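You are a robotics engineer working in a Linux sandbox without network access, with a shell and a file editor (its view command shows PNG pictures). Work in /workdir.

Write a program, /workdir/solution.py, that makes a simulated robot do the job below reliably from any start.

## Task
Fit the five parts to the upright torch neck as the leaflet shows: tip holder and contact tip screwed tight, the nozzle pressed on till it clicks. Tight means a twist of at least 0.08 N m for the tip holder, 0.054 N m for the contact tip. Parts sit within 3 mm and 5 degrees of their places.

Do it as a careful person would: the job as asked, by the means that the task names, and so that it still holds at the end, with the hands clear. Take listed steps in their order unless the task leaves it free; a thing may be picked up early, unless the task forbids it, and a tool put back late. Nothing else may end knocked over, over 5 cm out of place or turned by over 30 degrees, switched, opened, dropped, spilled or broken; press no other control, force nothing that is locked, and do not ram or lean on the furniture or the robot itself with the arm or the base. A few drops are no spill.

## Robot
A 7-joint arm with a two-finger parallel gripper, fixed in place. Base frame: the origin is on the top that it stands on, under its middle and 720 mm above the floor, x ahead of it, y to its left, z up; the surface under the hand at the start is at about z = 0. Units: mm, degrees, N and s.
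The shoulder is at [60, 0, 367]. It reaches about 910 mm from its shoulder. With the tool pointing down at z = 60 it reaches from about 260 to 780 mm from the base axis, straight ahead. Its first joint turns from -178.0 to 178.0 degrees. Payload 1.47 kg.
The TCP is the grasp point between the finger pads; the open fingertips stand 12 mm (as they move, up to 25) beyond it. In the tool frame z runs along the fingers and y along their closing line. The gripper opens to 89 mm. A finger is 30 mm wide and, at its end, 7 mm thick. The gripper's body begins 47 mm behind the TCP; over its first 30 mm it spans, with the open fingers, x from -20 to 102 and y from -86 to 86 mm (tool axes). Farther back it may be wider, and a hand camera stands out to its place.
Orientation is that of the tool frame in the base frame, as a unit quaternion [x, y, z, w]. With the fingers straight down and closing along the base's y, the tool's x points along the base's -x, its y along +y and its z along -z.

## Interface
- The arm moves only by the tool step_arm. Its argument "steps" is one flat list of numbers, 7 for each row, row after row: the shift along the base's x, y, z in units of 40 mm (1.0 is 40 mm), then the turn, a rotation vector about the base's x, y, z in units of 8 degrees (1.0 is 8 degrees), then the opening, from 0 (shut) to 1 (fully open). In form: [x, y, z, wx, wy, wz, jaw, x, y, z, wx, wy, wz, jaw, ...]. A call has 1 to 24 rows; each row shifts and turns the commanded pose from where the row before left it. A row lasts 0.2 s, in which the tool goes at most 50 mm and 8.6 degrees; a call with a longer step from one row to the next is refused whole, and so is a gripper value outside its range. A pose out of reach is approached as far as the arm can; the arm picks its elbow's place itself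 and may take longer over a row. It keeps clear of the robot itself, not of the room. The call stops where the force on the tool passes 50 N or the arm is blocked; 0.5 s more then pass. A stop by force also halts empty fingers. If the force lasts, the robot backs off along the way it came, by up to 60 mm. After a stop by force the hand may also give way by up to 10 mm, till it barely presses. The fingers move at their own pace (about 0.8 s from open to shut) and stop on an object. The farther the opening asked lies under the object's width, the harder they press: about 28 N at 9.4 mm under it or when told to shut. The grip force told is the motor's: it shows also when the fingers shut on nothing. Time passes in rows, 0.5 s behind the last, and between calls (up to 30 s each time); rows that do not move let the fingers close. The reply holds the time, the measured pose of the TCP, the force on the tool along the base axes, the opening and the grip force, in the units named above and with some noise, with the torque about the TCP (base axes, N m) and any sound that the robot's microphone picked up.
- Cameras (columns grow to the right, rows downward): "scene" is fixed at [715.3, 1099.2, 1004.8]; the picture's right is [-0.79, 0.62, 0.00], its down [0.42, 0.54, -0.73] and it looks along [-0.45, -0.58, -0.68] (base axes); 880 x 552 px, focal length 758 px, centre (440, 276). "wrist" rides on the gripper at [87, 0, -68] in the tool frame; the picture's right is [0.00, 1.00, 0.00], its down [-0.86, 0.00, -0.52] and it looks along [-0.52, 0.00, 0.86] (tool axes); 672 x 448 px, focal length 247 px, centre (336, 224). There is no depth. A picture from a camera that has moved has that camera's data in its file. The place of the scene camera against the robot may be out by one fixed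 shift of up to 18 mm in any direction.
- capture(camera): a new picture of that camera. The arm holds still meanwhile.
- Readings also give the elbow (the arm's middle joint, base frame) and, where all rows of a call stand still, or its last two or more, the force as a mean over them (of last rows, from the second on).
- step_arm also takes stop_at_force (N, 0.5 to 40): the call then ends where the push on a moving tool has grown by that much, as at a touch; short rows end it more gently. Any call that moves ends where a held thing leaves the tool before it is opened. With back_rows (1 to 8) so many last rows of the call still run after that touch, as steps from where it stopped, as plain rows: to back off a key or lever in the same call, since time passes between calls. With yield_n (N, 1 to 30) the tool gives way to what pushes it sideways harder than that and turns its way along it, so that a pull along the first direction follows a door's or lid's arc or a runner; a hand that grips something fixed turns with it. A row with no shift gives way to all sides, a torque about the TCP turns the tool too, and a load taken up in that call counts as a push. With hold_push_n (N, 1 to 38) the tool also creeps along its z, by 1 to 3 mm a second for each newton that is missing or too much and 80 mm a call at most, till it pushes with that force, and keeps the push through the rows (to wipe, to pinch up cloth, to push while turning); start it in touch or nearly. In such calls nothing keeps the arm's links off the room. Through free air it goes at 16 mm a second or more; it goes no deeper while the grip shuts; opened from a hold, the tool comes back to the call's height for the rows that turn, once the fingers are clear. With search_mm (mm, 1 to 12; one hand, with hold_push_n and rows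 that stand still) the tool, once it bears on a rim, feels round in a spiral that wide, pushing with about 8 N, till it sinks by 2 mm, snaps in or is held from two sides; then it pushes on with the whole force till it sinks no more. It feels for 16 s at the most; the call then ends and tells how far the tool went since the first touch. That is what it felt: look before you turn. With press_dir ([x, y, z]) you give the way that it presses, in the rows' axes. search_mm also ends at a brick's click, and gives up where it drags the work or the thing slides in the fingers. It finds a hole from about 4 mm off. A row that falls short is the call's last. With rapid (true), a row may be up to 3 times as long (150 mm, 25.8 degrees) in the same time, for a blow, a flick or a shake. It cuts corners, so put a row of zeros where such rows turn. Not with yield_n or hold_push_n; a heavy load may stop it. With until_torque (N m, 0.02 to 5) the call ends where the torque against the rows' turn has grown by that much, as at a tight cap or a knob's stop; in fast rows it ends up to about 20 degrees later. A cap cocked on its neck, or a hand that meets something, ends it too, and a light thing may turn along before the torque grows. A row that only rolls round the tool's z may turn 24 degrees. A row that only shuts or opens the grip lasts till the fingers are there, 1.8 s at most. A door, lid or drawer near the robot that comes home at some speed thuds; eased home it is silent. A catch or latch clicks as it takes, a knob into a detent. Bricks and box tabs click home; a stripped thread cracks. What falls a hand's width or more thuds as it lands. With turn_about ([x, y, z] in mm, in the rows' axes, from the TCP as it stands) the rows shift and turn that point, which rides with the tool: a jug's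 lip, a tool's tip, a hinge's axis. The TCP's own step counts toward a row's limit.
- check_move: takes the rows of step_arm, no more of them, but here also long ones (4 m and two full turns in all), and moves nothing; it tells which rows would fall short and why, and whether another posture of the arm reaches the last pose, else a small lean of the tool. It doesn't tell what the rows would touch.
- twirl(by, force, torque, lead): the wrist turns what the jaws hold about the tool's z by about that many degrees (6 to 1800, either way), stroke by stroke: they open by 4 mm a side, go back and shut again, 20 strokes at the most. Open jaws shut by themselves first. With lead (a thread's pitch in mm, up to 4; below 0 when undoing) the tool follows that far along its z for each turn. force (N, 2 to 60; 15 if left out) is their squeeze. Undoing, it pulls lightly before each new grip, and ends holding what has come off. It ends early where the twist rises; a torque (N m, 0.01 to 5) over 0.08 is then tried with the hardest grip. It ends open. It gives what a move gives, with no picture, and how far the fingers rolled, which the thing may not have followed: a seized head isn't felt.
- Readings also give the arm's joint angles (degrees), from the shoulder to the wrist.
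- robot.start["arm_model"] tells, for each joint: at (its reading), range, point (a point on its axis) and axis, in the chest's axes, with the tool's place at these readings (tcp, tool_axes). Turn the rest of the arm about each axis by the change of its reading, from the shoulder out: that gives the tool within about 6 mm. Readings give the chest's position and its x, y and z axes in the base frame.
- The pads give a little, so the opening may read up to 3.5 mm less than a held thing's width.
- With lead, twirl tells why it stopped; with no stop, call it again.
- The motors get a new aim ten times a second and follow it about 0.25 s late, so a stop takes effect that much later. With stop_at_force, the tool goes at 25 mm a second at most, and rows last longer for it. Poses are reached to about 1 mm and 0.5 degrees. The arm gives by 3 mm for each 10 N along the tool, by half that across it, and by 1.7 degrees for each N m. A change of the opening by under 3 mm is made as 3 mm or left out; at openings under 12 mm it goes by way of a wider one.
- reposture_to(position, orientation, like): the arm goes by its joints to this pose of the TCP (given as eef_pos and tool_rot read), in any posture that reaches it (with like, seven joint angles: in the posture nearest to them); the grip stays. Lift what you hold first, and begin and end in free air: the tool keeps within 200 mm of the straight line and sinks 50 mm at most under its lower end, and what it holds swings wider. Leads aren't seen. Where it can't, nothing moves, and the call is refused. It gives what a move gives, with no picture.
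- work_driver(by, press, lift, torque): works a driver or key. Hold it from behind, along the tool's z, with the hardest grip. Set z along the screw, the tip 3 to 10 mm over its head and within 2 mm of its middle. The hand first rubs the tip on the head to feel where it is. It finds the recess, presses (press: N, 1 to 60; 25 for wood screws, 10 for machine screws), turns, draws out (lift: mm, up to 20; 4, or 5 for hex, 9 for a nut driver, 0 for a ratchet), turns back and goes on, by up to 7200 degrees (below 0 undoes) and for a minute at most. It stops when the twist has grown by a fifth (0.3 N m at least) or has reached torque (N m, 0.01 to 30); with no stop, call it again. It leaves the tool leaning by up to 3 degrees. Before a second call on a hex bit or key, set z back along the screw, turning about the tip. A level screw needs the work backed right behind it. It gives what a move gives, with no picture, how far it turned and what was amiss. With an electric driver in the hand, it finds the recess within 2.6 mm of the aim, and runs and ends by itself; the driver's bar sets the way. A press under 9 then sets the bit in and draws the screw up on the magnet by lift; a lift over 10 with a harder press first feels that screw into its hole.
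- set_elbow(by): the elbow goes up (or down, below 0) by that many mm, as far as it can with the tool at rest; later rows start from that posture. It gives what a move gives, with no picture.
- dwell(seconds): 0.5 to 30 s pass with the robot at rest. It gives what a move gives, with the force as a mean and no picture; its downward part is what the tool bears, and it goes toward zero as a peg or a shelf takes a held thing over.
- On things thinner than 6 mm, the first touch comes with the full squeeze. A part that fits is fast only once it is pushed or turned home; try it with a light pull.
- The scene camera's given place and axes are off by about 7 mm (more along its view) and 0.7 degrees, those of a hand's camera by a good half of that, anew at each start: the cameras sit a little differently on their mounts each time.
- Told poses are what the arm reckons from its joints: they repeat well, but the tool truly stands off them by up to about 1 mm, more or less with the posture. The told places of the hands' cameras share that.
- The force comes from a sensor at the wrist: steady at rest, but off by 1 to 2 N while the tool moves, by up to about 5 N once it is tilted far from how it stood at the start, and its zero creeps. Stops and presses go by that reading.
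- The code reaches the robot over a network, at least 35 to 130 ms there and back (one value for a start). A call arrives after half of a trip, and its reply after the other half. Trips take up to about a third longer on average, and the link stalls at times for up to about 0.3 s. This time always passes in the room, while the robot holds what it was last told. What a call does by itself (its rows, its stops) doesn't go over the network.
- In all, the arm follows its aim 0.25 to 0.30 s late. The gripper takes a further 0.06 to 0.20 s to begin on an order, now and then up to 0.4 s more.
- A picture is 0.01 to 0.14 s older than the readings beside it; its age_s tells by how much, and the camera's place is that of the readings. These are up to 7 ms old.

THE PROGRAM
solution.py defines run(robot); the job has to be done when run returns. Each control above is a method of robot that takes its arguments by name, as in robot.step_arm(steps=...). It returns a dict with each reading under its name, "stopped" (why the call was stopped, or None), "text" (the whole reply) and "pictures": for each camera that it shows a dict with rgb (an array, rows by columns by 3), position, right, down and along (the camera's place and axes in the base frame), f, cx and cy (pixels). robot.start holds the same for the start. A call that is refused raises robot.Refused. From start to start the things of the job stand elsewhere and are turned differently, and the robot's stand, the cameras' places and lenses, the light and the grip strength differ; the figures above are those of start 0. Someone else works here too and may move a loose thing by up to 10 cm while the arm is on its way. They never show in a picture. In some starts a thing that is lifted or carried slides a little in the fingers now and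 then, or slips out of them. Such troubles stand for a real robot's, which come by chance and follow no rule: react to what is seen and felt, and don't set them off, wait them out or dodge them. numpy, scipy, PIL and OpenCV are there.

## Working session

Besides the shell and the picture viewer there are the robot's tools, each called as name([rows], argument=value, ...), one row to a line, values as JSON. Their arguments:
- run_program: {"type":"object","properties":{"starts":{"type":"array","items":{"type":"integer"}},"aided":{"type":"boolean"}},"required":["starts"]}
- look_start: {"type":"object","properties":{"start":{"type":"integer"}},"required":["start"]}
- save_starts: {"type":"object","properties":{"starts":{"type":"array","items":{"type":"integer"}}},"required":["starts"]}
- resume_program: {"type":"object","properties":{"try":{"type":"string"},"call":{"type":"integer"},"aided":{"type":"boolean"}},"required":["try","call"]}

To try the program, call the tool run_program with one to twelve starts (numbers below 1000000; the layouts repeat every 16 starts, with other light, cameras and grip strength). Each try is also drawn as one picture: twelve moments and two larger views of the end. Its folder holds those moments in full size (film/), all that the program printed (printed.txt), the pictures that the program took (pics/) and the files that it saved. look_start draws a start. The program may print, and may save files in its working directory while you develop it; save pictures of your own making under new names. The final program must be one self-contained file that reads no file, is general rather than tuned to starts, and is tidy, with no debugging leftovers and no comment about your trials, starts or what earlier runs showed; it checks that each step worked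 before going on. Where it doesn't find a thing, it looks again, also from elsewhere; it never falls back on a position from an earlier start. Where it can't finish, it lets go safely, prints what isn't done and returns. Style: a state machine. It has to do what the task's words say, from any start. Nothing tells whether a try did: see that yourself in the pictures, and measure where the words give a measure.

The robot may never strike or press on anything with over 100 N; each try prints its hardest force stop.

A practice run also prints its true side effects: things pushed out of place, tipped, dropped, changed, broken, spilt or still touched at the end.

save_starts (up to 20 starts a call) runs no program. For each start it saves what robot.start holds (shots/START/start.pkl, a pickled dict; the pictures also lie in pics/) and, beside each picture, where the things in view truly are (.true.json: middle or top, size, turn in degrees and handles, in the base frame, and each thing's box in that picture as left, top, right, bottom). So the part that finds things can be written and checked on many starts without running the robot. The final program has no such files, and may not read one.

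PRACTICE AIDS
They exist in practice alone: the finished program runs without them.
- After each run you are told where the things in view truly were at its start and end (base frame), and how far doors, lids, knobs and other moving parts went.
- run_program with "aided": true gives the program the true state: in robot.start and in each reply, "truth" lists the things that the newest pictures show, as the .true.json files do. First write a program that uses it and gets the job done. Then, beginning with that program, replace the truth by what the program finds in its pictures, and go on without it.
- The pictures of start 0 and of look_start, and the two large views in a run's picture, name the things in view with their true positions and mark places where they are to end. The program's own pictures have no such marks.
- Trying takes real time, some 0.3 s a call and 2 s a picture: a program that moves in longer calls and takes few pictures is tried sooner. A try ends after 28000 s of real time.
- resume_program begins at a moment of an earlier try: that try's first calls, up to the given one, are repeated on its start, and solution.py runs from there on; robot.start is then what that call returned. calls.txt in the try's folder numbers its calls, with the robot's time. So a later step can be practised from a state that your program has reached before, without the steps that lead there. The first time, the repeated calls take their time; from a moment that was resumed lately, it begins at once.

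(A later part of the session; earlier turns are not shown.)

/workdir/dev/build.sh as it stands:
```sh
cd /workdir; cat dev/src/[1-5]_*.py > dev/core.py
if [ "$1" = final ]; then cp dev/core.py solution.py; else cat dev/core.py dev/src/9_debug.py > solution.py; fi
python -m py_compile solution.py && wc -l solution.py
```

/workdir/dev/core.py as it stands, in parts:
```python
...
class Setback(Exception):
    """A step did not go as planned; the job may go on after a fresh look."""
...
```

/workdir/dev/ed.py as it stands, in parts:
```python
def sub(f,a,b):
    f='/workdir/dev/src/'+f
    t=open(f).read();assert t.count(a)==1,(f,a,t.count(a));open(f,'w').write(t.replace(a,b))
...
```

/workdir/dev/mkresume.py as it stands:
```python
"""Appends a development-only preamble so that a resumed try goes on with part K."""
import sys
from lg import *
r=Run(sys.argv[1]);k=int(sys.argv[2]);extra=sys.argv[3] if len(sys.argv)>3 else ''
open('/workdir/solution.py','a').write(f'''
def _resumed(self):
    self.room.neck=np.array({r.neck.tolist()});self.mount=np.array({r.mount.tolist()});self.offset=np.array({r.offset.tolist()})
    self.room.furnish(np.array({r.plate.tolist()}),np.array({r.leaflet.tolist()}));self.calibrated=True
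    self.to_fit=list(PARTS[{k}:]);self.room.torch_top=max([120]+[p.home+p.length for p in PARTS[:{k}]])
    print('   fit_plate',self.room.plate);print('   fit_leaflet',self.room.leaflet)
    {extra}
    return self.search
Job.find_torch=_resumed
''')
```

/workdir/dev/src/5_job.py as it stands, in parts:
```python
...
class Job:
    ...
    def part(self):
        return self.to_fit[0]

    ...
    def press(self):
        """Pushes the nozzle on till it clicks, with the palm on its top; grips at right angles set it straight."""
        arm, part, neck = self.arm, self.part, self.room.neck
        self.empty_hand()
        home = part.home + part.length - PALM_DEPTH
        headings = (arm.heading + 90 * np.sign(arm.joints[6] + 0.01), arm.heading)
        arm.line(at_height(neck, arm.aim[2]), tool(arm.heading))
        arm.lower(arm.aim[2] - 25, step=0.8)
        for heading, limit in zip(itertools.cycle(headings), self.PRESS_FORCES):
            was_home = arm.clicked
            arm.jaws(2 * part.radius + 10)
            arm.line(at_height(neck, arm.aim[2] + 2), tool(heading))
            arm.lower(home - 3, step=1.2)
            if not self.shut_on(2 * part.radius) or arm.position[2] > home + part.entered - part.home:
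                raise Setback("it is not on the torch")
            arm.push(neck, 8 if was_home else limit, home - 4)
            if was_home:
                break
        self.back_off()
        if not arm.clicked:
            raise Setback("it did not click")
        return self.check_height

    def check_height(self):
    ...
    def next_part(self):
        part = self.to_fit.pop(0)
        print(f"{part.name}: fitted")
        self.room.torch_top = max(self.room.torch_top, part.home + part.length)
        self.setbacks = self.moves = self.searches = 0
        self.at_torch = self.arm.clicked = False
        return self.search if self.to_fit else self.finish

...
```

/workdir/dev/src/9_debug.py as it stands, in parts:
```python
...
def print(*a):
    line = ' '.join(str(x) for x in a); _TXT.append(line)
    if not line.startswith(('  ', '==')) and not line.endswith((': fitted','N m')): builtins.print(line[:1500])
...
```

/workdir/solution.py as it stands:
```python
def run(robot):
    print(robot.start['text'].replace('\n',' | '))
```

```bash
cd /workdir; cat dev/src/4_arm.py
```

```text
# ---------------------------------------------------------------- moving the arm

class Arm:
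    """The robot's controls, with the commanded pose kept track of."""
    FREE_STEP, CARRY_STEP = 35.0, 11.0      # mm per row
    WIDTH_PLAY = 1.5                        # by how much the grip's width may change while it holds a part

    def __init__(self, robot):
        self.robot = robot
        self.opening, self.clicked = FULL_OPENING, False
        self.take(robot.start, adopt=True)

    def take(self, reply, adopt=False):
        self.reply = reply
        self.position = np.array(reply["eef_pos"], float)
        self.rotation = Rotation.from_quat(reply["tool_rot"]).as_matrix()
        self.joints = np.array(reply["joint angles"], float)
        self.force, self.width = np.array(reply["ft_force"], float), reply["grip_width"]
        self.clicked |= any(word in str(reply.get("heard")) for word in ("snap", "click"))
        if adopt or reply["stopped"]:
            self.aim, self.aim_rotation = self.position, self.rotation

    @property
    def gripping(self):
        return self.opening == 0 and self.width > 4

    @property
    def heading(self):
        return round(heading_of(-self.aim_rotation[:, 0]))

    def follow(self, positions, rotations, rest=0, **options):
        """Commands these poses, one a row; gives the reason where the move was stopped."""
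        spins = Rotation.from_matrix(rotations @ np.r_[[self.aim_rotation], rotations[:-1]].transpose(0, 2, 1))
        rows = np.zeros((len(positions) + rest, 7))
        rows[:len(positions), :3] = np.diff(np.r_[[self.aim], positions], axis=0) / 40
        rows[:len(positions), 3:6] = spins.as_rotvec(degrees=True) / 8
        rows[:, 6] = self.opening / FULL_OPENING
        self.aim, self.aim_rotation = positions[-1], rotations[-1]
        for first in range(0, len(rows), 24):
            self.take(self.robot.step_arm(steps=rows[first:first + 24].ravel().tolist(), **options))
            if self.reply["stopped"]:
                return self.reply["stopped"]
        return None

    def rows(self, position, rotation=None, step=None, rest=1, **options):
        """Commands a straight move; gives the reason where it was stopped."""
        rotation = self.aim_rotation if rotation is None else rotation
        step = step or (self.CARRY_STEP if self.gripping else self.FREE_STEP)
        shift, spin = position - self.aim, Rotation.from_matrix(rotation @ self.aim_rotation.T).as_rotvec(degrees=True)
        count = int(np.ceil(max(np.linalg.norm(shift) / step, np.linalg.norm(spin) / 6, 1)))
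        shares = np.arange(1, count + 1)[:, None] / count
        return self.follow(self.aim + shares * shift, turn(shares * spin) @ self.aim_rotation, rest, **options)

    def check(self, stopped):
        if stopped and "left the tool" in stopped:
            raise Setback("it slipped out of the fingers")
        if stopped:
            raise Snag(f"a move was cut short ({stopped})")

    def line(self, position, rotation=None):
        self.check(self.rows(position, rotation))
        if np.linalg.norm(self.position - position) > 4:
            raise Snag("a move fell short")

    def rise(self, by):
        self.line(self.aim + by * UP)

    def lower(self, height, step=1.0):
        """Goes down to this height; tells whether something was met. Only a touch that repeats counts."""
        while self.position[2] > height:
            start = self.position[2]
            stopped = self.rows(at_height(self.aim, height), step=step, rest=0, stop_at_force=3.0)
            if not stopped:
                break
            if "as much as was asked" not in stopped:
                self.check(stopped)
            if start - self.position[2] < 1.5:
                return True
        return False

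    def jaws(self, opening):
        if opening != self.opening:
            self.opening = opening
            self.rows(self.aim, rest=2)

    def swing(self, joints):
        """Goes to this posture, in shorter legs where the robot finds no way at once; tells whether it got there."""
        position, rotation = (chain[0, 7] for chain in forward(joints[None]))
        try:
            reply = self.robot.reposture_to(position=position.tolist(), like=joints.tolist(),
                                            orientation=Rotation.from_matrix(rotation).as_quat().tolist())
        except self.robot.Refused:
            halfway = (joints + self.joints) / 2
            return abs(joints - self.joints).max() > 25 and self.swing(halfway) and self.swing(joints)
        self.aim, self.aim_rotation = position, rotation
        self.take(reply)
        self.check(reply["stopped"])
        return True

    def glide(self, route):
        """Carries a part slowly through these postures, so that it is not flung across the bench if it slips out."""
        way, width = in_between([self.joints, *route], 0.5), self.width
        positions, rotations = (chain[:, 7] for chain in forward(way))
        spins = np.degrees(Rotation.from_matrix(rotations[1:] @ rotations[:-1].transpose(0, 2, 1)).magnitude())
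        shifts, bends = np.linalg.norm(np.diff(positions, axis=0), axis=1), abs(np.diff(way, axis=0)).max(1)
        clock = np.cumsum(np.max([shifts / self.CARRY_STEP, spins / 5, bends / 5], 0))
        stops = 1 + np.searchsorted(clock, np.linspace(0, clock[-1], 2 + int(clock[-1]))[1:])
        for leg in np.array_split(stops, 1 + len(stops) // 12):
            self.check(self.follow(positions[leg], rotations[leg]))
            if abs(self.width - width) > self.WIDTH_PLAY:
                raise Setback("it has shifted in the fingers")
            astray = abs(self.joints - way[leg[-1]]).max()
            if astray > 45 or astray > 20 and not self.swing(way[leg[-1]]):
                return False
        return True

    def feel_for_hole(self, width):
        """Feels round with the held part, in a spiral this wide, till it sinks in."""
        rows = [0, 0, 0, 0, 0, 0, self.opening / FULL_OPENING] * 3
        self.take(self.robot.step_arm(steps=rows, hold_push_n=7.0, search_mm=width), adopt=True)

    def push(self, place, limit, floor):
        """Pushes down over the place in small steps, till something clicks or the force or the floor is reached."""
        clicked = self.clicked
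        for _ in range(30):
            if self.clicked != clicked or self.force[2] > limit or self.position[2] < floor:
                break
            sideways = (0.1 * self.force + 0.5 * (place - self.position)) * [1, 1, 0]
            if self.rows(self.aim + sideways - (2.0 if self.force[2] < 30 else 1.1) * UP, rest=2):
                break
        self.rows(self.position, step=6, rest=2)

    def twirl(self, **settings):
        """Runs a part down its thread; tells whether something stopped it."""
        self.take(self.robot.twirl(**settings), adopt=True)
        self.opening = self.width
        if self.width < 4:
            raise Setback("it is not between the fingers")
        return bool(self.reply["stopped"])

    def twist_after(self, angle):
        """Turns the hand clockwise and reads the wrist's twist before it can ease off."""
        self.check(self.rows(self.aim, turn(-angle * UP) @ self.aim_rotation, rest=0))
        return self.reply["moment"][2]

    def tighten(self, goal):
        """Grips the part between the fingers and turns it on in small steps; gives the twist that it has taken."""
        self.twist_after(min(100 - self.joints[6], 0))
        idle = np.mean([self.twist_after(0) for _ in range(4)])
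        self.jaws(0.0)
        twists = []
        while sum(twists[-3:]) < 3 * goal and len(twists) < 15:
            twists.append(self.twist_after(3) - idle)
        return np.mean(twists[-3:])


class Reach(NamedTuple):
    """A pose of the hand that is fit to be taken, and the posture in which to arrive over it."""
    position: np.ndarray
    rotation: np.ndarray
    opening: float
    approach: float
    joints: np.ndarray


class Planner:
    """Picks poses and paths that the arm reaches without touching anything."""

    def __init__(self, arm, room):
        self.arm, self.room = arm, room
        self.load = np.empty((0, 3))
        self.last_posture = arm.joints
        self.shunned, self.barred = [], []      # postures that gave trouble, and reaches that are not to be repeated

    def hand_gaps(self, positions, rotations, opening, off_bench=False):
        points, extra = hand_points(round(opening))
        points, extra = np.r_[points, self.load], np.r_[extra, np.zeros(len(self.load))]
        world = positions[:, None] + points @ rotations.transpose(0, 2, 1)
        over_bench = world[..., 2] if off_bench else np.where(extra > 0, world[..., 2], np.inf)
        return (np.minimum(self.room.distance(world), over_bench) - extra).min(1)

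    def arm_gaps(self, joints):
        middles, radii = arm_balls(joints)
        return (np.minimum(self.room.distance(middles), middles[..., 2]) - radii).min(1)

    def postures(self, positions, rotations, approach, onward):
        """For each pose, the best joint angles at `approach` over it, and their cost (inf where none will do)."""
        seeds = seed_postures(positions, rotations)
        positions, rotations = np.repeat(positions, 5, 0), np.repeat(rotations, 5, 0)
        high, high_reached = inverse(positions + approach * UP, rotations, seeds)
        low, low_reached = inverse(positions + onward, rotations, high)
        gaps = np.minimum(self.arm_gaps(low), self.arm_gaps(high))
        costs = (np.maximum(awkwardness(low), awkwardness(high)) + 0.1 * abs(high - low)[:, [2, 4]].sum(1)
                 + 0.2 * np.maximum(30 - gaps, 0) + 0.005 * abs(high - self.arm.joints).sum(1))
        if len(self.load):
            costs += 0.2 * np.maximum(abs(high[:, 4] - self.arm.joints[4]) - 100, 0)
        for joints in self.shunned:
            costs += 12 * (abs(high - joints).max(1) < 12)
        costs = np.where(low_reached & high_reached & (gaps > 8), costs, np.inf).reshape(-1, 5)
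        return high.reshape(-1, 5, 7)[np.arange(len(costs)), costs.argmin(1)], costs.min(1)

    def choose(self, options, opening, approach, need, limit=np.inf, onward=()):
        """The best of the (cost, position, rotation) options that leaves the hand `need` mm of room, or None.

        The room is needed over the position too, and at the `onward` shifts from it.
        """
        options, best, lowest = sorted(options, key=lambda option: option[0]), None, limit
        for first in range(0, len(options), 60):
            costs, positions, rotations = map(np.array, zip(*options[first:first + 60]))
            if costs[0] > lowest - 2:
                break
            gaps = np.full(len(costs), np.inf)
            for shift in (0, approach * UP, *onward):
                if gaps.max() >= need:
                    gaps = np.minimum(gaps, self.hand_gaps(positions + shift, rotations, opening))
            free = gaps >= need
            for reach in self.barred:
                free &= ((np.linalg.norm(positions - reach.position, axis=1) > 5)
                         | (abs((rotations * reach.rotation).sum(1)).min(1) < np.cos(np.radians(10))))
            if free.any():
                positions, rotations = positions[free], rotations[free]
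                joints, effort = self.postures(positions, rotations, approach, onward[-1] if len(onward) else 0)
                costs = costs[free] + effort + np.maximum(need + 8 - gaps[free], 0)
                k = costs.argmin()
                if costs[k] < lowest:
                    best, lowest = Reach(positions[k], rotations[k], opening, approach, joints[k]), costs[k]
        return best

    def lifted(self, joints):
        """The posture itself, then others like it with the hand ever higher: straight up, else off the range's rim."""
        position, rotation = (chain[0, 7] for chain in forward(joints[None]))
        outward = (position - SHOULDER) * [1, 1, 0]
        inset = unit(outward) * np.clip(np.linalg.norm(outward), 400, 600) - outward
        postures = [joints]
        for up in (40, 90, 160, 250):
            positions = position + up * UP + np.outer((0, 0.4, 1), inset)
            lifted, reached = inverse(positions, np.array([rotation] * 3), [joints] * 3)
            postures += list(lifted[reached][:1])
        return postures

    def routes(self, goal):
        """Ways to this posture as (cost, postures): by the joints, with the hand lifted at either end."""
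        exits, entries = self.lifted(self.arm.joints), self.lifted(goal)
        return [(i + j, [exits[i]] * (i > 0) + [entries[j]] * (j > 0) + [goal])
                for i, j in np.ndindex(len(exits), len(entries))]

    def low_routes(self, goal):
        """Likewise for a held part: ways that keep it low, so that it does not fall far if it slips out."""
        seeds, shares = np.linspace(self.arm.joints, goal, 41), np.linspace(0, 1, 41)[:, None]
        positions, rotations = (chain[:, 7] for chain in forward(seeds))
        straight = positions[0] + shares * (positions[-1] - positions[0])
        hump = np.minimum(2 - abs(4 * shares - 2), 1) * UP
        routes = [(8 + 3 * cost, route) for cost, route in self.routes(goal)]
        for arch in (0, 20, 45, 75, 110):
            way, reached = inverse(straight + arch * hump, rotations, seeds)
            if reached.all() and abs(np.diff(way, axis=0)).max() < 12:
                routes.append((arch / 8, list(way[1:])))
        return routes

    def tightness(self, route):
        """By how much the route lacks the room it should have (inf where it comes too near a thing)."""
        path = in_between([self.arm.joints, *route], 2.0)
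        places, frames = forward(path)
        gone = np.r_[0, np.cumsum(np.linalg.norm(np.diff(places[:, 7], axis=0), axis=1))]
        lack = 0.0
        for gaps in (self.arm_gaps(path), self.hand_gaps(places[:, 7], frames[:, 7], self.arm.width, off_bench=True)):
            wanted = np.minimum(gaps[0] + 0.15 * gone, gaps[-1] + 0.15 * (gone[-1] - gone)) - 4
            if (gaps < np.minimum(wanted, min(12, gaps[0] - 4, gaps[-1] - 4))).any():
                return np.inf
            lack += max((np.minimum(wanted, 35) - gaps).max(), 0)
        return lack

    def travel(self, reach):
        """Brings the hand over the reach; where the robot refuses a way, a higher one is tried."""
        arm, loaded = self.arm, len(self.load) > 0
        self.last_posture, tried = reach.joints, -1
        for _ in range(4):
            best, lowest = None, np.inf
            routes = self.low_routes(reach.joints) if loaded else self.routes(reach.joints)
            for cost, route in sorted(routes, key=lambda way: way[0]):
                if tried < cost < lowest:
                    total = cost + self.tightness(route)
                    if total < lowest:
                        best, lowest = (cost, route), total
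            if best is None:
                break
            if arm.glide(best[1]) if loaded else all(map(arm.swing, best[1])):
                return arm.line(reach.position + reach.approach * UP, reach.rotation)
            tried = best[0] + 1
        raise Snag("there is no free way for the arm")


# ---------------------------------------------------------------- ways to take and set down a part

ROLL_OVER_TILTS = (-18, 72)
LEANS = (0, -15, 15, -30, 30)
FINGER_LIFTS = np.array([1, 4, PLATE_TOP + 1.6, BOLT_TOP + 1])      # heights to try for the fingertips


def lowest_finger_point(rotation, opening):
    """The lowest corner of the fingertips from the TCP, whether they are open this far or shut."""
    corners = np.array(list(itertools.product((-15, 15), (-opening / 2 - 7.5, opening / 2 + 7.5), [25.1]))) @ rotation.T
    return corners[:, 2].min()


def in_hand(pose, position, rotation):
    """The pose in tool axes once the shutting fingers have centred the part."""
    axis = pose.axis @ rotation
    kept = [0, 1, 0] if abs(axis[1]) > 0.7 else [1, 0, 1]
    return Pose((pose.centre - position) @ rotation * [1, 0, 1], unit(axis * kept))


def in_room(held, position, rotation):
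    return Pose(position + rotation @ held.centre, rotation @ held.axis)


def top_grasps(part, pose):
    position = pose.centre + (part.hold - part.length / 2) * UP
    toward = heading_of(SHOULDER - position)
    return [(abs(offset) / 40, position, tool(round(toward) + offset)) for offset in range(-165, 166, 15)]


def roll_over_grasps(part, pose):
    """Grasps from which a quarter turn of the hand sets the part on its lower end, or lays a standing one down."""
    tilt = ROLL_OVER_TILTS[0]
    if not pose.lying:
        headings, heels = range(0, 360, 15), [part.radius]
    else:
        headings = [heading_of(-pose.axis) + flip for flip in ((0, 180) if part.two_way else (0,))]
        heels = [part.length / 2 - extra for extra in ((12, 6, 18) if part is NOZZLE else (0,))]
    height = 1.0 if pose.lying else max(1.5, part.length - 50)
    options = []
    for heading, (rank, heel) in itertools.product(headings, enumerate(heels)):
        rotation = tool(heading, tilt)
        setback = 2 * PAD_HALF_WIDTH * np.cos(np.radians(tilt)) + 1.2
        corner = at_height(pose.centre + (heel - setback) * level(heading), height)
        options.append((rank, corner - rotation @ [PAD_HALF_WIDTH, 0, fingertip(2 * part.radius)], rotation))
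    return options


def any_grasps(part, pose, opening, floor):
    """All the grasps over this floor that hold the part well enough to move it, upright and central ones first."""
    if pose.lying:
        headings, rolls = heading_of(pose.axis) + np.array([0, 180]), (0, -12, 12)
    else:
        headings, rolls = range(0, 360, 15), (0,)
    spine = pose.centre + (np.linspace(*part.grip, 15)[:, None] - part.length / 2) * pose.axis
    span = (part.grip[1] - part.grip[0]) / 15
    lifts = floor + (FINGER_LIFTS if pose.lying else np.array([2, PLATE_TOP + 2.6]) + max(0, part.length - 55))
    options = []
    for heading, tilt, roll in itertools.product(headings, LEANS + (45, 60), rolls):
        rotation = tool(heading, tilt, roll)
        upward = np.cross(level(heading), rotation[:, 1])
        for along, lift in itertools.product(range(-24, 25, 6), lifts):
            position = spine[7] + along * level(heading)
            position = position + upward * (lift - lowest_finger_point(rotation, opening) - position[2]) / upward[2]
            x, _, z = ((spine - position) @ rotation).T
            depth = np.clip(np.min([PAD_HALF_WIDTH - abs(x), 24.5 - z, z + 12], 0), 0, 4)
            if depth.sum() * span >= 18:
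                hold = min(depth.sum() * span, 70)
                options.append((abs(tilt) / 8 + abs(roll) + abs(along) / 12 + (70 - hold) / 5, position, rotation))
    return options


def end_grasps(part, pose, floor):
    """Grasps by the two ends, for a part that lies up against something."""
    ends = pose.centre + np.outer((-0.5, 0.5), part.length * pose.axis)
    corners = np.array([[x, 0, fingertip(part.length)] for x in (-PAD_HALF_WIDTH, PAD_HALF_WIDTH)])
    options = []
    for flip, skew, tilt in itertools.product((-90, 90), (0, -6, 6, -12, 12), LEANS + (-7, 7, -45, 45)):
        heading = heading_of(pose.axis) + flip + skew
        rotation = tool(heading, tilt)
        for aside, lift in itertools.product(np.arange(-15, 16, 1.5), FINGER_LIFTS[:3]):
            position = at_height(pose.centre + aside * level(heading), floor + lift - (corners @ rotation[2]).min())
            position -= (position[2] - pose.centre[2]) * np.tan(np.radians(tilt)) * level(heading)
            x, _, z = ((ends - position) @ rotation).T
            depth = min(PAD_HALF_WIDTH - abs(x).max(), fingertip(part.length) - z.max())
            if depth > 0.7:
                cost = abs(tilt) / 8 + abs(skew) / 3 + abs(aside) / 4 + lift / 2 + 2 * max(3.5 - depth, 0)
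                options.append((cost, position, rotation))
    return options


def low_pinches(part, pose, heading):
    """Grasps with the hand laid low toward this heading, which catch the part however it lies, and their opening."""
    way = level(heading)
    opening = min(np.ptp(np.concatenate(part.solids(pose)) @ np.cross(UP, way)) + 12, FULL_OPENING)
    slack = (pose.axis @ way) ** 4 * part.length / 3
    options = []
    for tilt, short in itertools.product((62, 54, 45), np.linspace(-3, 1 + slack, 4)):
        rotation, corner = tool(heading + 180, tilt), at_height(pose.centre - short * way, 2)
        options.append((short / 2, corner - rotation @ [-PAD_HALF_WIDTH, 0, fingertip(18)], rotation))
    return options, opening


def pushes(part, pose, way, floor):
    """Places for the shut fingers just behind the part, from which they can push it this way."""
    body, sideways = np.concatenate(part.solids(pose, 12)), np.cross(UP, way)
    fingers = box_points((-PAD_HALF_WIDTH, PAD_HALF_WIDTH, -7.5, 7.5, fingertip(0) - 20, fingertip(0)), 2.5)
    top, rear = body[:, 2].max(), ((body - pose.centre) @ way).min()
    options, leans = [], LEANS + (-45, 45)
    for quarter, tilt, roll, lift in itertools.product(range(4), leans, leans, (1.5, PLATE_TOP + 2, BOLT_TOP + 2)):
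        rotation = tool(heading_of(way) + 90 * quarter, tilt, roll)
        points = fingers @ rotation.T
        height = floor + lift - points[:, 2].min()
        face = points[height + points[:, 2] < top - 3] @ sideways
        overhang = max(-rotation[:, 2] @ way, 0)
        if len(face) and overhang < 0.55:
            start = pose.centre + (rear - 3 - (points[height + points[:, 2] < top + 1] @ way).max()) * way
            cost = (abs(tilt) + abs(roll)) / 8 + lift / 4 + max(12 - np.ptp(face), 0) / 2 + 8 * overhang
            options += [(cost + 8 * abs(share - 0.5),
                         at_height(start - (face.min() + share * np.ptp(face)) * sideways, height), rotation)
                        for share in ((0.5, 0.2, 0.8) if np.ptp(face) > 12 else (0.5,))]
    return options
```

```bash
cd /workdir; cat dev/src/3_room.py; cat dev/src/9_debug.py
```

```text
# ---------------------------------------------------------------- what is where

class Room:
    """The fixed things as simple solids, and the loose ones as layers that no picture has seen through."""
    CELL, REACH = 2.0, 520.0
    LAYERS = ((1.5, 10.0), (10.0, 16.0), (16.0, 22.0), (22.0, 30.0))   # height tested, and the layer's top

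    def __init__(self):
        self.neck = self.plate = self.leaflet = self.wall = self.cells = self.filled = self.fields = None
        self.torch_top = NECK.home + NECK.length

    def furnish(self, plate, leaflet):
        """The wall is square to the plate, and behind both the leaflet and the robot's platform."""
        self.plate, self.leaflet = plate, leaflet
        normal = min((level(plate[2] + angle) for angle in (0, 90, 180, 270)), key=lambda way: way @ level(leaflet[2]))
        self.wall = normal, (np.concatenate(self.fixed_solids()) @ normal).max()

    def local(self, points, placing):
        return (points - [placing[0], placing[1], 0]) @ turn([0, 0, placing[2]])

    def off_plate(self, points):
        """How far outside the plate's edge these points are, seen from above."""
        return box_distance(self.local(points * [1, 1, 0], self.plate), PLATE[:4] + (-99, 99))

    def fixed_solids(self):
        """Clouds of points for the fixed things that can stand between the camera and the bench."""
        wide, foot = LEAFLET_HALF_WIDTH + 8, LEAFLET_FOOT + 6
        ridge = np.linspace([LEAFLET_RIDGE, -wide, LEAFLET_HEIGHT], [LEAFLET_RIDGE, wide, LEAFLET_HEIGHT], 12)
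        wedge = np.linspace(np.r_[ridge * [0, 1, 0] + [foot, 0, 0], ridge * [0, 1, 0] - [foot, 0, 0]],
                            np.r_[ridge, ridge], 8)
        return [box_points(PLATFORM, 40), placed(wedge.reshape(-1, 3), self.leaflet)[0]]

    def torch_solids(self):
        pole = Part("", "", (((0, 14.5), (self.torch_top, 14.5)),))
        return [placed(box_points(PEDESTAL, 60), self.plate)[0]] + pole.solids(pole.standing(self.neck))

    def forget_loose_things(self):
        ticks = np.arange(-self.REACH, self.REACH, self.CELL)
        self.cells = np.stack(np.meshgrid(ticks + self.neck[0], ticks + self.neck[1], [0.0]), -1)[:, :, 0]
        self.filled = np.ones((len(self.LAYERS),) + self.cells.shape[:2], bool)
        self.fields = None

    def carve(self, view):
        """Clears the cells through which the picture shows the bench or the plate."""
        on_plate = np.zeros(view.seen.shape, np.uint8)
        fill_hull(on_plate, view.project(placed(box_points(PLATE[:4] + (0, PLATE_TOP), 200), self.plate)[0]))
        bare = np.maximum(view.colours["bench"], grow(on_plate, 2) * view.colours["plate"]) * view.seen
        for layer, (height, _) in zip(self.filled, self.LAYERS):
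            layer[layer] = sample(bare, view.project(self.cells[layer] + height * UP)) < 0.7
        self.fields = None

    def mark(self, place, radius, filled):
        self.filled[:, np.linalg.norm((self.cells - place)[..., :2], axis=2) < radius] = filled
        self.fields = None

    def leave_out(self, part, pose):
        """Takes the part that is being handled off the obstacles, and with it a loose thing that it rests on."""
        reach, margin = part.length / 2 - part.radius / 2, 30 if self.perch_height(part, pose) else 5
        for step in np.linspace(-reach, reach, 9) if pose.lying else [0]:
            self.mark(pose.centre + step * pose.axis, 1.15 * part.radius + margin, False)

    def loose_distance(self, points):
        if self.fields is None:
            specks = np.ones((2, 2), np.uint8)
            layers = [cv2.morphologyEx(layer.view(np.uint8), cv2.MORPH_OPEN, specks) for layer in self.filled]
            self.fields = [(cv2.distanceTransform(1 - layer, cv2.DIST_L2, 5) - 0.5) * self.CELL for layer in layers]
        where = (points - self.cells[0, 0])[..., :2] / self.CELL
        return np.min([np.hypot(np.maximum(sample(field, where), 0), np.maximum(points[..., 2] - top, 0))
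                       for field, (_, top) in zip(self.fields, self.LAYERS)], 0)

    def fixed_distance(self, points):
        gaps = [box_distance(points, PLATFORM), post_distance(points, (0, 0), 125, 70),
                post_distance(points, SHOULDER, 80, 440), post_distance(points, (-85, 165), 50, 2000)]
        if self.leaflet is None:
            return np.min(gaps + [points[..., 2] - LEAFLET_HEIGHT], 0)
        x, y, z = np.moveaxis(self.local(points, self.leaflet), -1, 0)
        slope = unit(np.array([LEAFLET_HEIGHT, LEAFLET_FOOT - LEAFLET_RIDGE]))
        leaflet = np.max([slope[0] * (x - LEAFLET_FOOT) + slope[1] * z, -x - LEAFLET_FOOT,
                          abs(y) - LEAFLET_HALF_WIDTH, z - LEAFLET_HEIGHT], 0) - 6
        local = self.local(points, self.plate)
        bolts = post_distance(np.where([True, True, False], abs(local), local), BOLT_PLACE, BOLT_RADIUS, BOLT_TOP)
        stand = [box_distance(local, box) for box in (PLATE, PEDESTAL, PEDESTAL_SCREWS)]
        stand += [bolts, post_distance(points, self.neck, 15, self.torch_top)]
        return np.min(gaps + stand + [leaflet, self.wall[1] - points @ self.wall[0]], 0)

    def distance(self, points):
        """From each point to the nearest thing other than the bench's top."""
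        gaps = self.fixed_distance(points)
        return gaps if self.filled is None else np.minimum(gaps, self.loose_distance(points))

    def bench_area(self):
        """The cells inside the outline of all the bare bench that has been seen."""
        bare = ~grow(self.filled[0], 4)
        count, labels, stats, _ = cv2.connectedComponentsWithStats(bare.view(np.uint8))
        area = np.zeros(bare.shape, np.uint8)
        if count > 1:
            fill_hull(area, np.argwhere(labels == 1 + stats[1:, 4].argmax())[:, ::-1])
        return area > 0

    def resting_poses(self, part, place, headings, reach):
        """How the part can rest within `reach` of the place: standing or lying, on the bench or the plate."""
        off = self.off_plate(place)
        poses = []
        for floor in [0.0] * int(off > -reach) + [PLATE_TOP] * int(off < reach):
            poses += [part.standing(place, floor)]
            poses += [Pose(at_height(place, floor + part.radius), level(heading)) for heading in headings]
        return poses

    def leaning_poses(self, part, pose):
        """The lying pose, and next to the plate also those with one end up on its edge."""
        if not self.touches_plate(part, pose, margin=5):
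            return [pose]
        slopes = np.array([-1.5, -1, 1, 1.5]) * min(PLATE_TOP / part.length, 0.3)
        return [pose] + [Pose(at_height(pose.centre, part.radius + abs(slope) * part.length / 2.5),
                              unit(at_height(pose.axis, slope))) for slope in slopes]

    def touches_plate(self, part, pose, margin=2):
        spine = pose.centre + np.linspace(-0.5, 0.5, 9)[:, None] * part.length * pose.axis
        return self.off_plate(spine).min() < margin

    def perch_height(self, part, pose):
        """Height of the loose thing that the part rests on or leans against; 0 where there is none."""
        depth = part.radius - abs(pose.axis[2]) * part.length / 4 if pose.lying else part.length / 2
        return 0.0 if pose.centre[2] - depth < 2.5 or self.touches_plate(part, pose) else pose.centre[2] - depth

    def on_bench(self, part, pose):
        return not (self.touches_plate(part, pose) or self.perch_height(part, pose))

    def ways_out(self, part, pose, length):
        """Strokes along which the part can slide; first those that end in the open and don't set it rolling."""
        body = np.concatenate([part.circle(pose, height, part.radius, 12) for height in np.linspace(0, part.length, 9)])
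        ways = np.array([level(heading_of(pose.axis) + angle) for angle in range(0, 360, 15)])
        gaps = self.distance(body + np.linspace(0, length * ways, 16)[:, :, None]).min(2)
        ends = at_height(pose.centre, 3) + length * ways
        merit = (np.minimum(self.distance(ends), 30) + np.minimum(self.distance(ends + 100 * UP), 90) / 2
                 - np.maximum(np.linalg.norm(ends - self.neck, axis=1) - 220, 0) + 8 * abs(ways @ pose.axis))
        return [length * ways[k] for k in np.argsort(-merit) if gaps[:, k].min() > min(gaps[0, k], 1.5) - 0.7]

    def ways_in(self, place):
        """Headings along which the hand may come up to this place from the open, the freest first."""
        headings = np.arange(0, 360, 15)
        outside = at_height(place, 85) - 130 * np.array([level(heading) for heading in headings])
        gaps = self.fixed_distance(outside)
        return [int(headings[k]) for k in np.argsort(-gaps) if gaps[k] > 40]

    def candidates(self, part, views):
        """Poses at which the views agree on something with the part's colour and shape, the best first."""
        cells, pitch = self.cells[::2, ::2], 2 * self.CELL
        in_reach = (grow(self.bench_area(), 4)[::2, ::2] & (np.linalg.norm((cells - SHOULDER)[..., :2], axis=2) < 820)
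                    & (self.fixed_distance(cells + 60 * UP) > 0))
        votes = np.zeros(in_reach.shape, np.float32)
        for height in [min(part.radius, part.length / 2)] + [part.length] * part.mirrors:
            hits, seen = np.sum([view.shows(part.colour, cells[in_reach] + height * UP) for view in views], 0)
            votes[in_reach] = np.maximum(votes[in_reach], (hits / np.maximum(seen, 1.5)) ** 2)
        votes, found = blur(votes, 0.7 * part.radius / pitch), []
        for _ in range(16):
            _, top, _, (column, row) = cv2.minMaxLoc(votes)
            if top < 0.04:
                break
            cv2.circle(votes, (column, row), int(24 / pitch), 0, -1)
            reach, place = 12 + part.length / 4, cells[row, column]
            nearest = sorted(views, key=lambda view: -view.scale(place) * view.shows(part.colour, place[None])[1][0])
            score, pose = match(nearest[:4], part, self.resting_poses(part, place, range(0, 180, 15), 0.1), reach)
            near = [np.linalg.norm(pose.centre - other.centre) <= 25 for _, other in found]
            if all(score > rival for rival, _ in itertools.compress(found, near)):
                found = [entry for entry, is_near in zip(found, near) if not is_near] + [(score, pose)]
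        return sorted(found, key=lambda entry: -entry[0])

    def identify(self, views, part, place, reach):
        """The part's pose near this place in close views: (score, pose, how sure its way round is)."""
        resting = self.resting_poses(part, place, range(0, 360, 15), 12)
        score, pose = match(views, part, resting, reach)
        if len(views) > 1 and score < 0.8:
            raised = match_raised(views, part, match(views[-1:], part, resting, reach)[1])
            if raised[0] > max(score + 0.12, 0.75):
                score, pose = raised
        ways = [pose, pose.reversed()]
        if pose.lying:
            for k, way in enumerate(ways):
                swivels = [Pose(way.centre, turn(angle * UP) @ way.axis) for angle in range(-8, 9, 4)]
                found, ways[k] = match(views, part, sum((self.leaning_poses(part, each) for each in swivels), []), 5)
                score = max(score, found)
        (pose, misfit), (other, other_misfit) = (self.fit(views, part, way) for way in ways)
        if part.two_way:
            return score, pose if pose.lying else Pose(pose.centre, UP), 1.0
        if part is HOLDER and pose.lying:
            lead = np.mean([band_contrast(view, pose) for view in views]) / 0.15
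        elif part is HOLDER:
            lead = (4.55 - np.mean([mouth_radius(view, pose) for view in views])) / 0.25
        else:
            lead = (other_misfit - misfit) / 0.05
        return score, pose if lead > 0 else other, abs(lead)

    def fit(self, views, part, pose):
        """Sharpens a pose; a single view cannot tell how high the part rests on another thing or how it leans."""
        freedoms = [[5, 0, 0, 0, 0, 0], [0, 5, 0, 0, 0, 0], [0, 0, 0, 0, 0, 10 * pose.lying]]
        if len(views) > 1 and not self.on_bench(part, pose):
            freedoms += [[0, 0, 2, 0, 0, 0], [0, 0, 0, *(8 * pose.lying * across(pose.axis)[0])]]
        return refine(views, part, pose, freedoms)




# ======== development hooks ========
import pickle, time, sys, traceback
np.set_printoptions(precision=2, suppress=True, linewidth=220)
_LOG = []; _TXT = []; _OWN = []
import builtins
def print(*a):
    line = ' '.join(str(x) for x in a); _TXT.append(line)
    if not line.startswith(('  ', '==')) and not line.endswith((': fitted','N m')): builtins.print(line[:1500])
_STD = ('t','eef_pos','tool_rot','ft_force','moment','grip_width','grip_force','joint angles','elbow','chest position','chest axes',"joints allow a turn about the tool's z of",'mean force')
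class _Rec:
    def __init__(s, robot):
        s._r = robot; s.Refused = robot.Refused; s.start = robot.start; s.n = 0; s.truth = {}; s.npic = 0
        s._t(robot.start); _LOG.append(('start', {}, dict(robot.start, pictures=None)))
    def _t(s, r):
        t = r.get('truth')
        if isinstance(t, dict): t = t.get('things', [])
        for x in t or []:
            if isinstance(x, dict) and 'name' in x: s.truth[x['name']] = x
    def __getattr__(s, name):
        def f(**k):
            s.n += 1
            try: r = getattr(s._r, name)(**k)
            except s.Refused as e:
                _LOG.append((name, k, e if False else ('refused', str(e)))); print(f'   [{s.n}] REFUSED', name, e, np.round(k.get('like', 0))); raise
            s._t(r); rr = dict(r)
            if rr.get('pictures'):
                rr['pictures'] = {c: dict(p, rgb=None) for c, p in rr['pictures'].items()}
            _LOG.append((name, k, rr))
            if name == 'capture':
                s.npic += 1; print(f'   [{s.n}] picture {s.npic}')
            else:
                extra = [x[:70] for x in r['text'].split('\n') if x.split(':')[0] not in _STD and 'force on the tool changed by as much' not in x]
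                opt = {a: b for a, b in k.items() if a not in ('steps', 'position', 'orientation', 'like', 'stop_at_force')}
                print(f"   [{s.n}] {name[:4]}{'G' if 'stop_at_force' in k else ''} t{r['t']} {r['eef_pos']} F{r['ft_force']} M{r['moment'][2]} w{r['grip_width']} q{np.round(r['joint angles']).astype(int).tolist()}".replace(', ', ','),
                      ('like' + str(np.round(k['like']).astype(int).tolist()).replace(' ', '')) if 'like' in k else '', opt or '', 'TOUCH' if 'as much as was asked' in (r['stopped'] or '') else '', extra or '')
            return r
        return f
def _fmt(x):
    if isinstance(x, Pose): return f'P({x.centre} az{heading_of(x.axis):.1f} el{np.degrees(np.arcsin(np.clip(x.axis[2],-1,1))):.1f})'
    if isinstance(x, Reach): return f'Reach({x.position} z{x.rotation[:,2]} o{x.opening:.0f} q{np.round(x.joints)})'
    if isinstance(x, (tuple, list)): return '(' + ' '.join(_fmt(y) for y in x) + ')'
    if isinstance(x, (float, np.floating)): return f'{x:.2f}'
    return str(x)
def _trace(owner, name, pre=False):
    fn = owner[name] if isinstance(owner, dict) else getattr(owner, name)
    def g(*a, **k):
        if pre:
            j = a[0]; tr = j.robot.truth.get(j.to_fit[0].name) if j.to_fit else None
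            print('==', name, j.to_fit[0].name if j.to_fit else '', 'held', _fmt(j.held), 'truth', tr and (tr['centre'], tr['tilt']))
        t = time.process_time(); r = fn(*a, **k)
        if not pre: print('  ', name, _fmt(r), f'{time.process_time()-t:.1f}s')
        return r
    if isinstance(owner, dict): owner[name] = g
    else: setattr(owner, name, g)
for _n in ('calibrate', 'refine', 'fit_plate', 'fit_leaflet', 'band_contrast', 'measure_slide', 'match_raised'): _trace(globals(), _n)
for _n in ('candidates', 'identify'): _trace(Room, _n)
_trace(Planner, 'choose'); _trace(View, 'share') if False else None
for _n in [n for n in ('find_torch','measure_room','search','inspect','take','draw_out','shove','roll_over','move_aside','carry_to_torch','slip_on','release','screw','press','next_part','retake','recover','give_up','finish','check_height') if hasattr(Job, n)]: _trace(Job, _n, True)
def run(robot):
    rec = _Rec(robot); job = Job(rec)
    try: job.run()
    except Exception: print('CRASH', traceback.format_exc())
    finally:
        if getattr(robot, 'replay', False) is not True: pickle.dump(_LOG, open('log.pkl', 'wb'))
    print('  END', job.room.neck, job.mount, job.offset, 'cpu', round(time.process_time()), 'left', [p.name for p in job.to_fit])

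    open('debug.txt', 'w').write('\n'.join(_TXT) + '\n')
```

```bash
cd /workdir/dev; cat > /tmp/e1.py <<'EOF'
from ed import *
sub('src/4_arm.py', "self.opening, self.clicked = FULL_OPENING, False", "self.opening, self.clicks = FULL_OPENING, 0")
sub('src/4_arm.py', 'self.clicked |= any(word', 'self.clicks += any(word')
sub('src/4_arm.py', "        clicked = self.clicked\n", "        clicks = self.clicks\n")
sub('src/4_arm.py', "if self.clicked != clicked or", "if self.clicks > clicks or")
sub('src/5_job.py', """        for heading, limit in zip(itertools.cycle(headings), self.PRESS_FORCES):
            was_home = arm.clicked
""", """        earlier_clicks = arm.clicks
        for heading, limit in zip(itertools.cycle(headings), self.PRESS_FORCES[:3 if earlier_clicks else None]):
            was_home = arm.clicks > earlier_clicks
""")
sub('src/5_job.py', """        if not arm.clicked:
            raise Setback("it did not click")
        return self.check_height
""", """        print(f"{part.name}: pressed on, " + ("and it has clicked" if arm.clicks else "but no click was heard"))
        return self.check_height
""")
sub('src/5_job.py', """        self.setbacks = self.moves = self.searches = 0
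        self.at_torch = self.arm.clicked = False
""", """        self.setbacks = self.moves = self.searches = self.arm.clicks = 0
        self.at_torch = False
""")
EOF
cat ed.py; cp /tmp/e1.py ./e_tmp.py; python e_tmp.py; grep -n "click" src/[1-5]*.py
```

```text
def sub(f,a,b):
    f='/workdir/dev/src/'+f
    t=open(f).read();assert t.count(a)==1,(f,a,t.count(a));open(f,'w').write(t.replace(a,b))
def between(f,a,b,new):
    f='/workdir/dev/src/'+f
    t=open(f).read();assert t.count(a)==1,(f,a,t.count(a));i=t.index(a);j=t.index(b,i+1);open(f,'w').write(t[:i]+new+t[j:])
src/4_arm.py:10:        self.opening, self.clicked = FULL_OPENING, False
src/4_arm.py:19:        self.clicked |= any(word in str(reply.get("heard")) for word in ("snap", "click"))
src/4_arm.py:123:        """Pushes down over the place in small steps, till something clicks or the force or the floor is reached."""
src/4_arm.py:124:        clicked = self.clicked
src/4_arm.py:126:            if self.clicked != clicked or self.force[2] > limit or self.position[2] < floor:
src/5_job.py:478:        """Pushes the nozzle on till it clicks, with the palm on its top; grips at right angles set it straight."""
src/5_job.py:486:            was_home = arm.clicked
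src/5_job.py:496:        if not arm.clicked:
src/5_job.py:497:            raise Setback("it did not click")
src/5_job.py:516:        self.at_torch = self.arm.clicked = FalseTraceback (most recent call last):
  File "/workdir/dev/e_tmp.py", line 2, in <module>
    sub('src/4_arm.py', "self.opening, self.clicked = FULL_OPENING, False", "self.opening, self.clicks = FULL_OPENING, 0")
    ~~~^^^^^^^^^^^^^^^^^^^^^^^^^^^^^^^^^^^^^^^^^^^^^^^^^^^^^^^^^^^^^^^^^^^^^^^^^^^^^^^^^^^^^^^^^^^^^^^^^^^^^^^^^^^^^^^^^^^
  File "/workdir/dev/ed.py", line 3, in sub
    t=open(f).read();assert t.count(a)==1,(f,a,t.count(a));open(f,'w').write(t.replace(a,b))
      ~~~~^^^
FileNotFoundError: [Errno 2] No such file or directory: '/workdir/dev/src/src/4_arm.py'
```

```bash
cd /workdir/dev; sed -i "s#'src/#'#g" e_tmp.py; python e_tmp.py; grep -n "click" src/[1-5]*.py; awk 'length>120' src/[1-5]*.py; sh build.sh; python mkresume.py 049_start6085 4 "self.at_torch=True; self.moves=2; self.arm.clicks=1; self.arm.opening=0.0; self.held=Pose(np.array([0,0,6.1]),-UP); self.held_width=28.0; self.room.forget_loose_things(); self.room.filled[:,4:,4:]=False; return self.recover"; tail -12 ../solution.py; ls ../runs | tail -20
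```

```text
src/4_arm.py:10:        self.opening, self.clicks = FULL_OPENING, 0
src/4_arm.py:19:        self.clicks += any(word in str(reply.get("heard")) for word in ("snap", "click"))
src/4_arm.py:123:        """Pushes down over the place in small steps, till something clicks or the force or the floor is reached."""
src/4_arm.py:124:        clicks = self.clicks
src/4_arm.py:126:            if self.clicks > clicks or self.force[2] > limit or self.position[2] < floor:
src/5_job.py:478:        """Pushes the nozzle on till it clicks, with the palm on its top; grips at right angles set it straight."""
src/5_job.py:485:        earlier_clicks = arm.clicks
src/5_job.py:486:        for heading, limit in zip(itertools.cycle(headings), self.PRESS_FORCES[:3 if earlier_clicks else None]):
src/5_job.py:487:            was_home = arm.clicks > earlier_clicks
src/5_job.py:497:        print(f"{part.name}: pressed on, " + ("and it has clicked" if arm.clicks else "but no click was heard"))
src/5_job.py:515:        self.setbacks = self.moves = self.searches = self.arm.clicks = 0
1933 solution.py
    print('  END', job.room.neck, job.mount, job.offset, 'cpu', round(time.process_time()), 'left', [p.name for p in job.to_fit])

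    open('debug.txt', 'w').write('\n'.join(_TXT) + '\n')

def _resumed(self):
    self.room.neck=np.array([415.06, -270.84, 0.0]);self.mount=np.array([0.09, 0.74, -8.82, -0.12, 0.06, -0.05]);self.offset=np.array([-0.31, 1.88, 0.0])
    self.room.furnish(np.array([415.31, -270.59, 135.0]),np.array([191.71, -492.62, 413.5]));self.calibrated=True
    self.to_fit=list(PARTS[4:]);self.room.torch_top=max([120]+[p.home+p.length for p in PARTS[:4]])
    print('   fit_plate',self.room.plate);print('   fit_leaflet',self.room.leaflet)
    self.at_torch=True; self.moves=2; self.arm.clicks=1; self.arm.opening=0.0; self.held=Pose(np.array([0,0,6.1]),-UP); self.held_width=28.0; self.room.forget_loose_things(); self.room.filled[:,4:,4:]=False; return self.recover
    return self.search
Job.find_torch=_resumed
047_start62
047_start63
048_start1000
048_start10146
048_start11156
048_start12166
048_start2017
048_start3034
048_start4051
048_start5068
048_start6085
048_start7102
048_start8119
048_start9137
049_start6085
049_start9137
050_start6085
051_start6085
052_start6085
053_start6085
```

resume_program(try="048_start6085", call=470)

```text
start 6085: the program ran to its end; ended at 977 s after 62 calls; force stops 0; side effects: none; picture: runs/054_start6085/film.png
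truly, at the start (base frame, mm): insulating ring middle [521.0, -462.0, 6.0], turned -129.0 degrees; gas diffuser middle [297.0, -309.0, 10.0], turned 176.0 degrees; tip holder middle [459.0, -147.0, 8.0], turned 30.0 degrees; contact tip middle [341.0, -173.0, 6.0], turned -122.0 degrees; gas nozzle middle [437.0, -413.0, 14.0], turned -148.0 degrees
truly, at the end (base frame, mm): insulating ring middle [415.0, -270.0, 91.0], turned -122.0 degrees; contact tip middle [415.0, -271.0, 149.0], turned 114.0 degrees; gas nozzle middle [415.0, -271.0, 133.0], turned -171.0 degrees; leaflet middle [186.0, -496.0, 133.0], turned 144.0 degrees
gas nozzle: pressed on, and it has clicked
All five parts are fitted.
```

```bash
cd /workdir/dev; sed -n 95,112p ../runs/048_start9137/calls.txt | cut -c1-200; cat ../runs/048_start9137/printed.txt | head -30; sh build.sh; python mkresume.py 049_start9137 1
```

```text
95 152.0 s step_arm
96 152.1 s capture
97 153.2 s step_arm
98 157.4 s step_arm
99 160.4 s step_arm
100 161.5 s step_arm
101 162.5 s step_arm
102 164.1 s step_arm
103 165.3 s step_arm
104 166.5 s step_arm
105 168.3 s step_arm
106 171.7 s reposture_to
107 172.7 s step_arm
108 172.7 s capture
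109 175.3 s reposture_to
110 176.3 s step_arm
111 176.4 s capture
112 178.8 s reposture_to
insulating ring: fitted
tip holder: the fingers shut to 0.0 mm, which is not its width
tip holder: there is no way to get at it
tip holder: there is no way to get at it
tip holder: there is no way to get at it
tip holder: there is no way to get at it
tip holder: there is no way to get at it
tip holder: there is no way to get at it
tip holder: there is no way to get at it
tip holder: there is no way to get at it
tip holder: there is no way to get at it
tip holder: there is no way to get at it
tip holder: there is no way to get at it
tip holder: there is no way to get at it
tip holder: there is no way to get at it
tip holder: there is no way to get at it
tip holder: there is no way to get at it
tip holder: there is no way to get at it
Not done: tip holder, gas diffuser, contact tip, gas nozzle
1933 solution.py
```

resume_program(try="048_start9137", call=104)

```text
start 9137: the program ran to its end; ended at 966 s after 404 calls; force stops 0; side effects: none; picture: runs/055_start9137/film.png
truly, at the start (base frame, mm): insulating ring middle [280.0, 227.0, 6.0], turned 76.0 degrees; gas diffuser middle [568.0, 196.0, 10.0], turned -104.0 degrees; tip holder middle [224.0, 77.0, 8.0], turned 23.0 degrees; contact tip middle [312.0, 100.0, 6.0], turned 56.0 degrees; gas nozzle middle [633.0, 248.0, 14.0], turned -33.0 degrees
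truly, at the end (base frame, mm): insulating ring middle [436.0, 151.0, 91.0], turned 53.0 degrees; gas diffuser middle [568.0, 196.0, 10.0], turned -104.0 degrees; tip holder middle [136.0, 84.0, 8.0], turned 43.0 degrees; contact tip middle [312.0, 100.0, 6.0], turned 56.0 degrees; gas nozzle middle [633.0, 248.0, 14.0], turned -33.0 degrees; leaflet middle [211.0, 416.0, 133.0], turned 45.0 degrees
tip holder: there is no way to get at it
tip holder: there is no way to get at it
tip holder: there is no way to get at it
tip holder: there is no way to get at it
tip holder: there is no way to get at it
tip holder: there is no way to get at it
tip holder: there is no way to get at it
tip holder: there is no way to get at it
tip holder: there is no way to get at it
tip holder: there is no way to get at it
tip holder: there is no way to get at it
tip holder: there is no way to get at it
tip holder: there is no way to get at it
tip holder: there is no way to get at it
tip holder: there is no way to get at it
tip holder: there is no way to get at it
tip holder: there is no way to get at it
Not done: tip holder, gas diffuser, contact tip, gas nozzle
```

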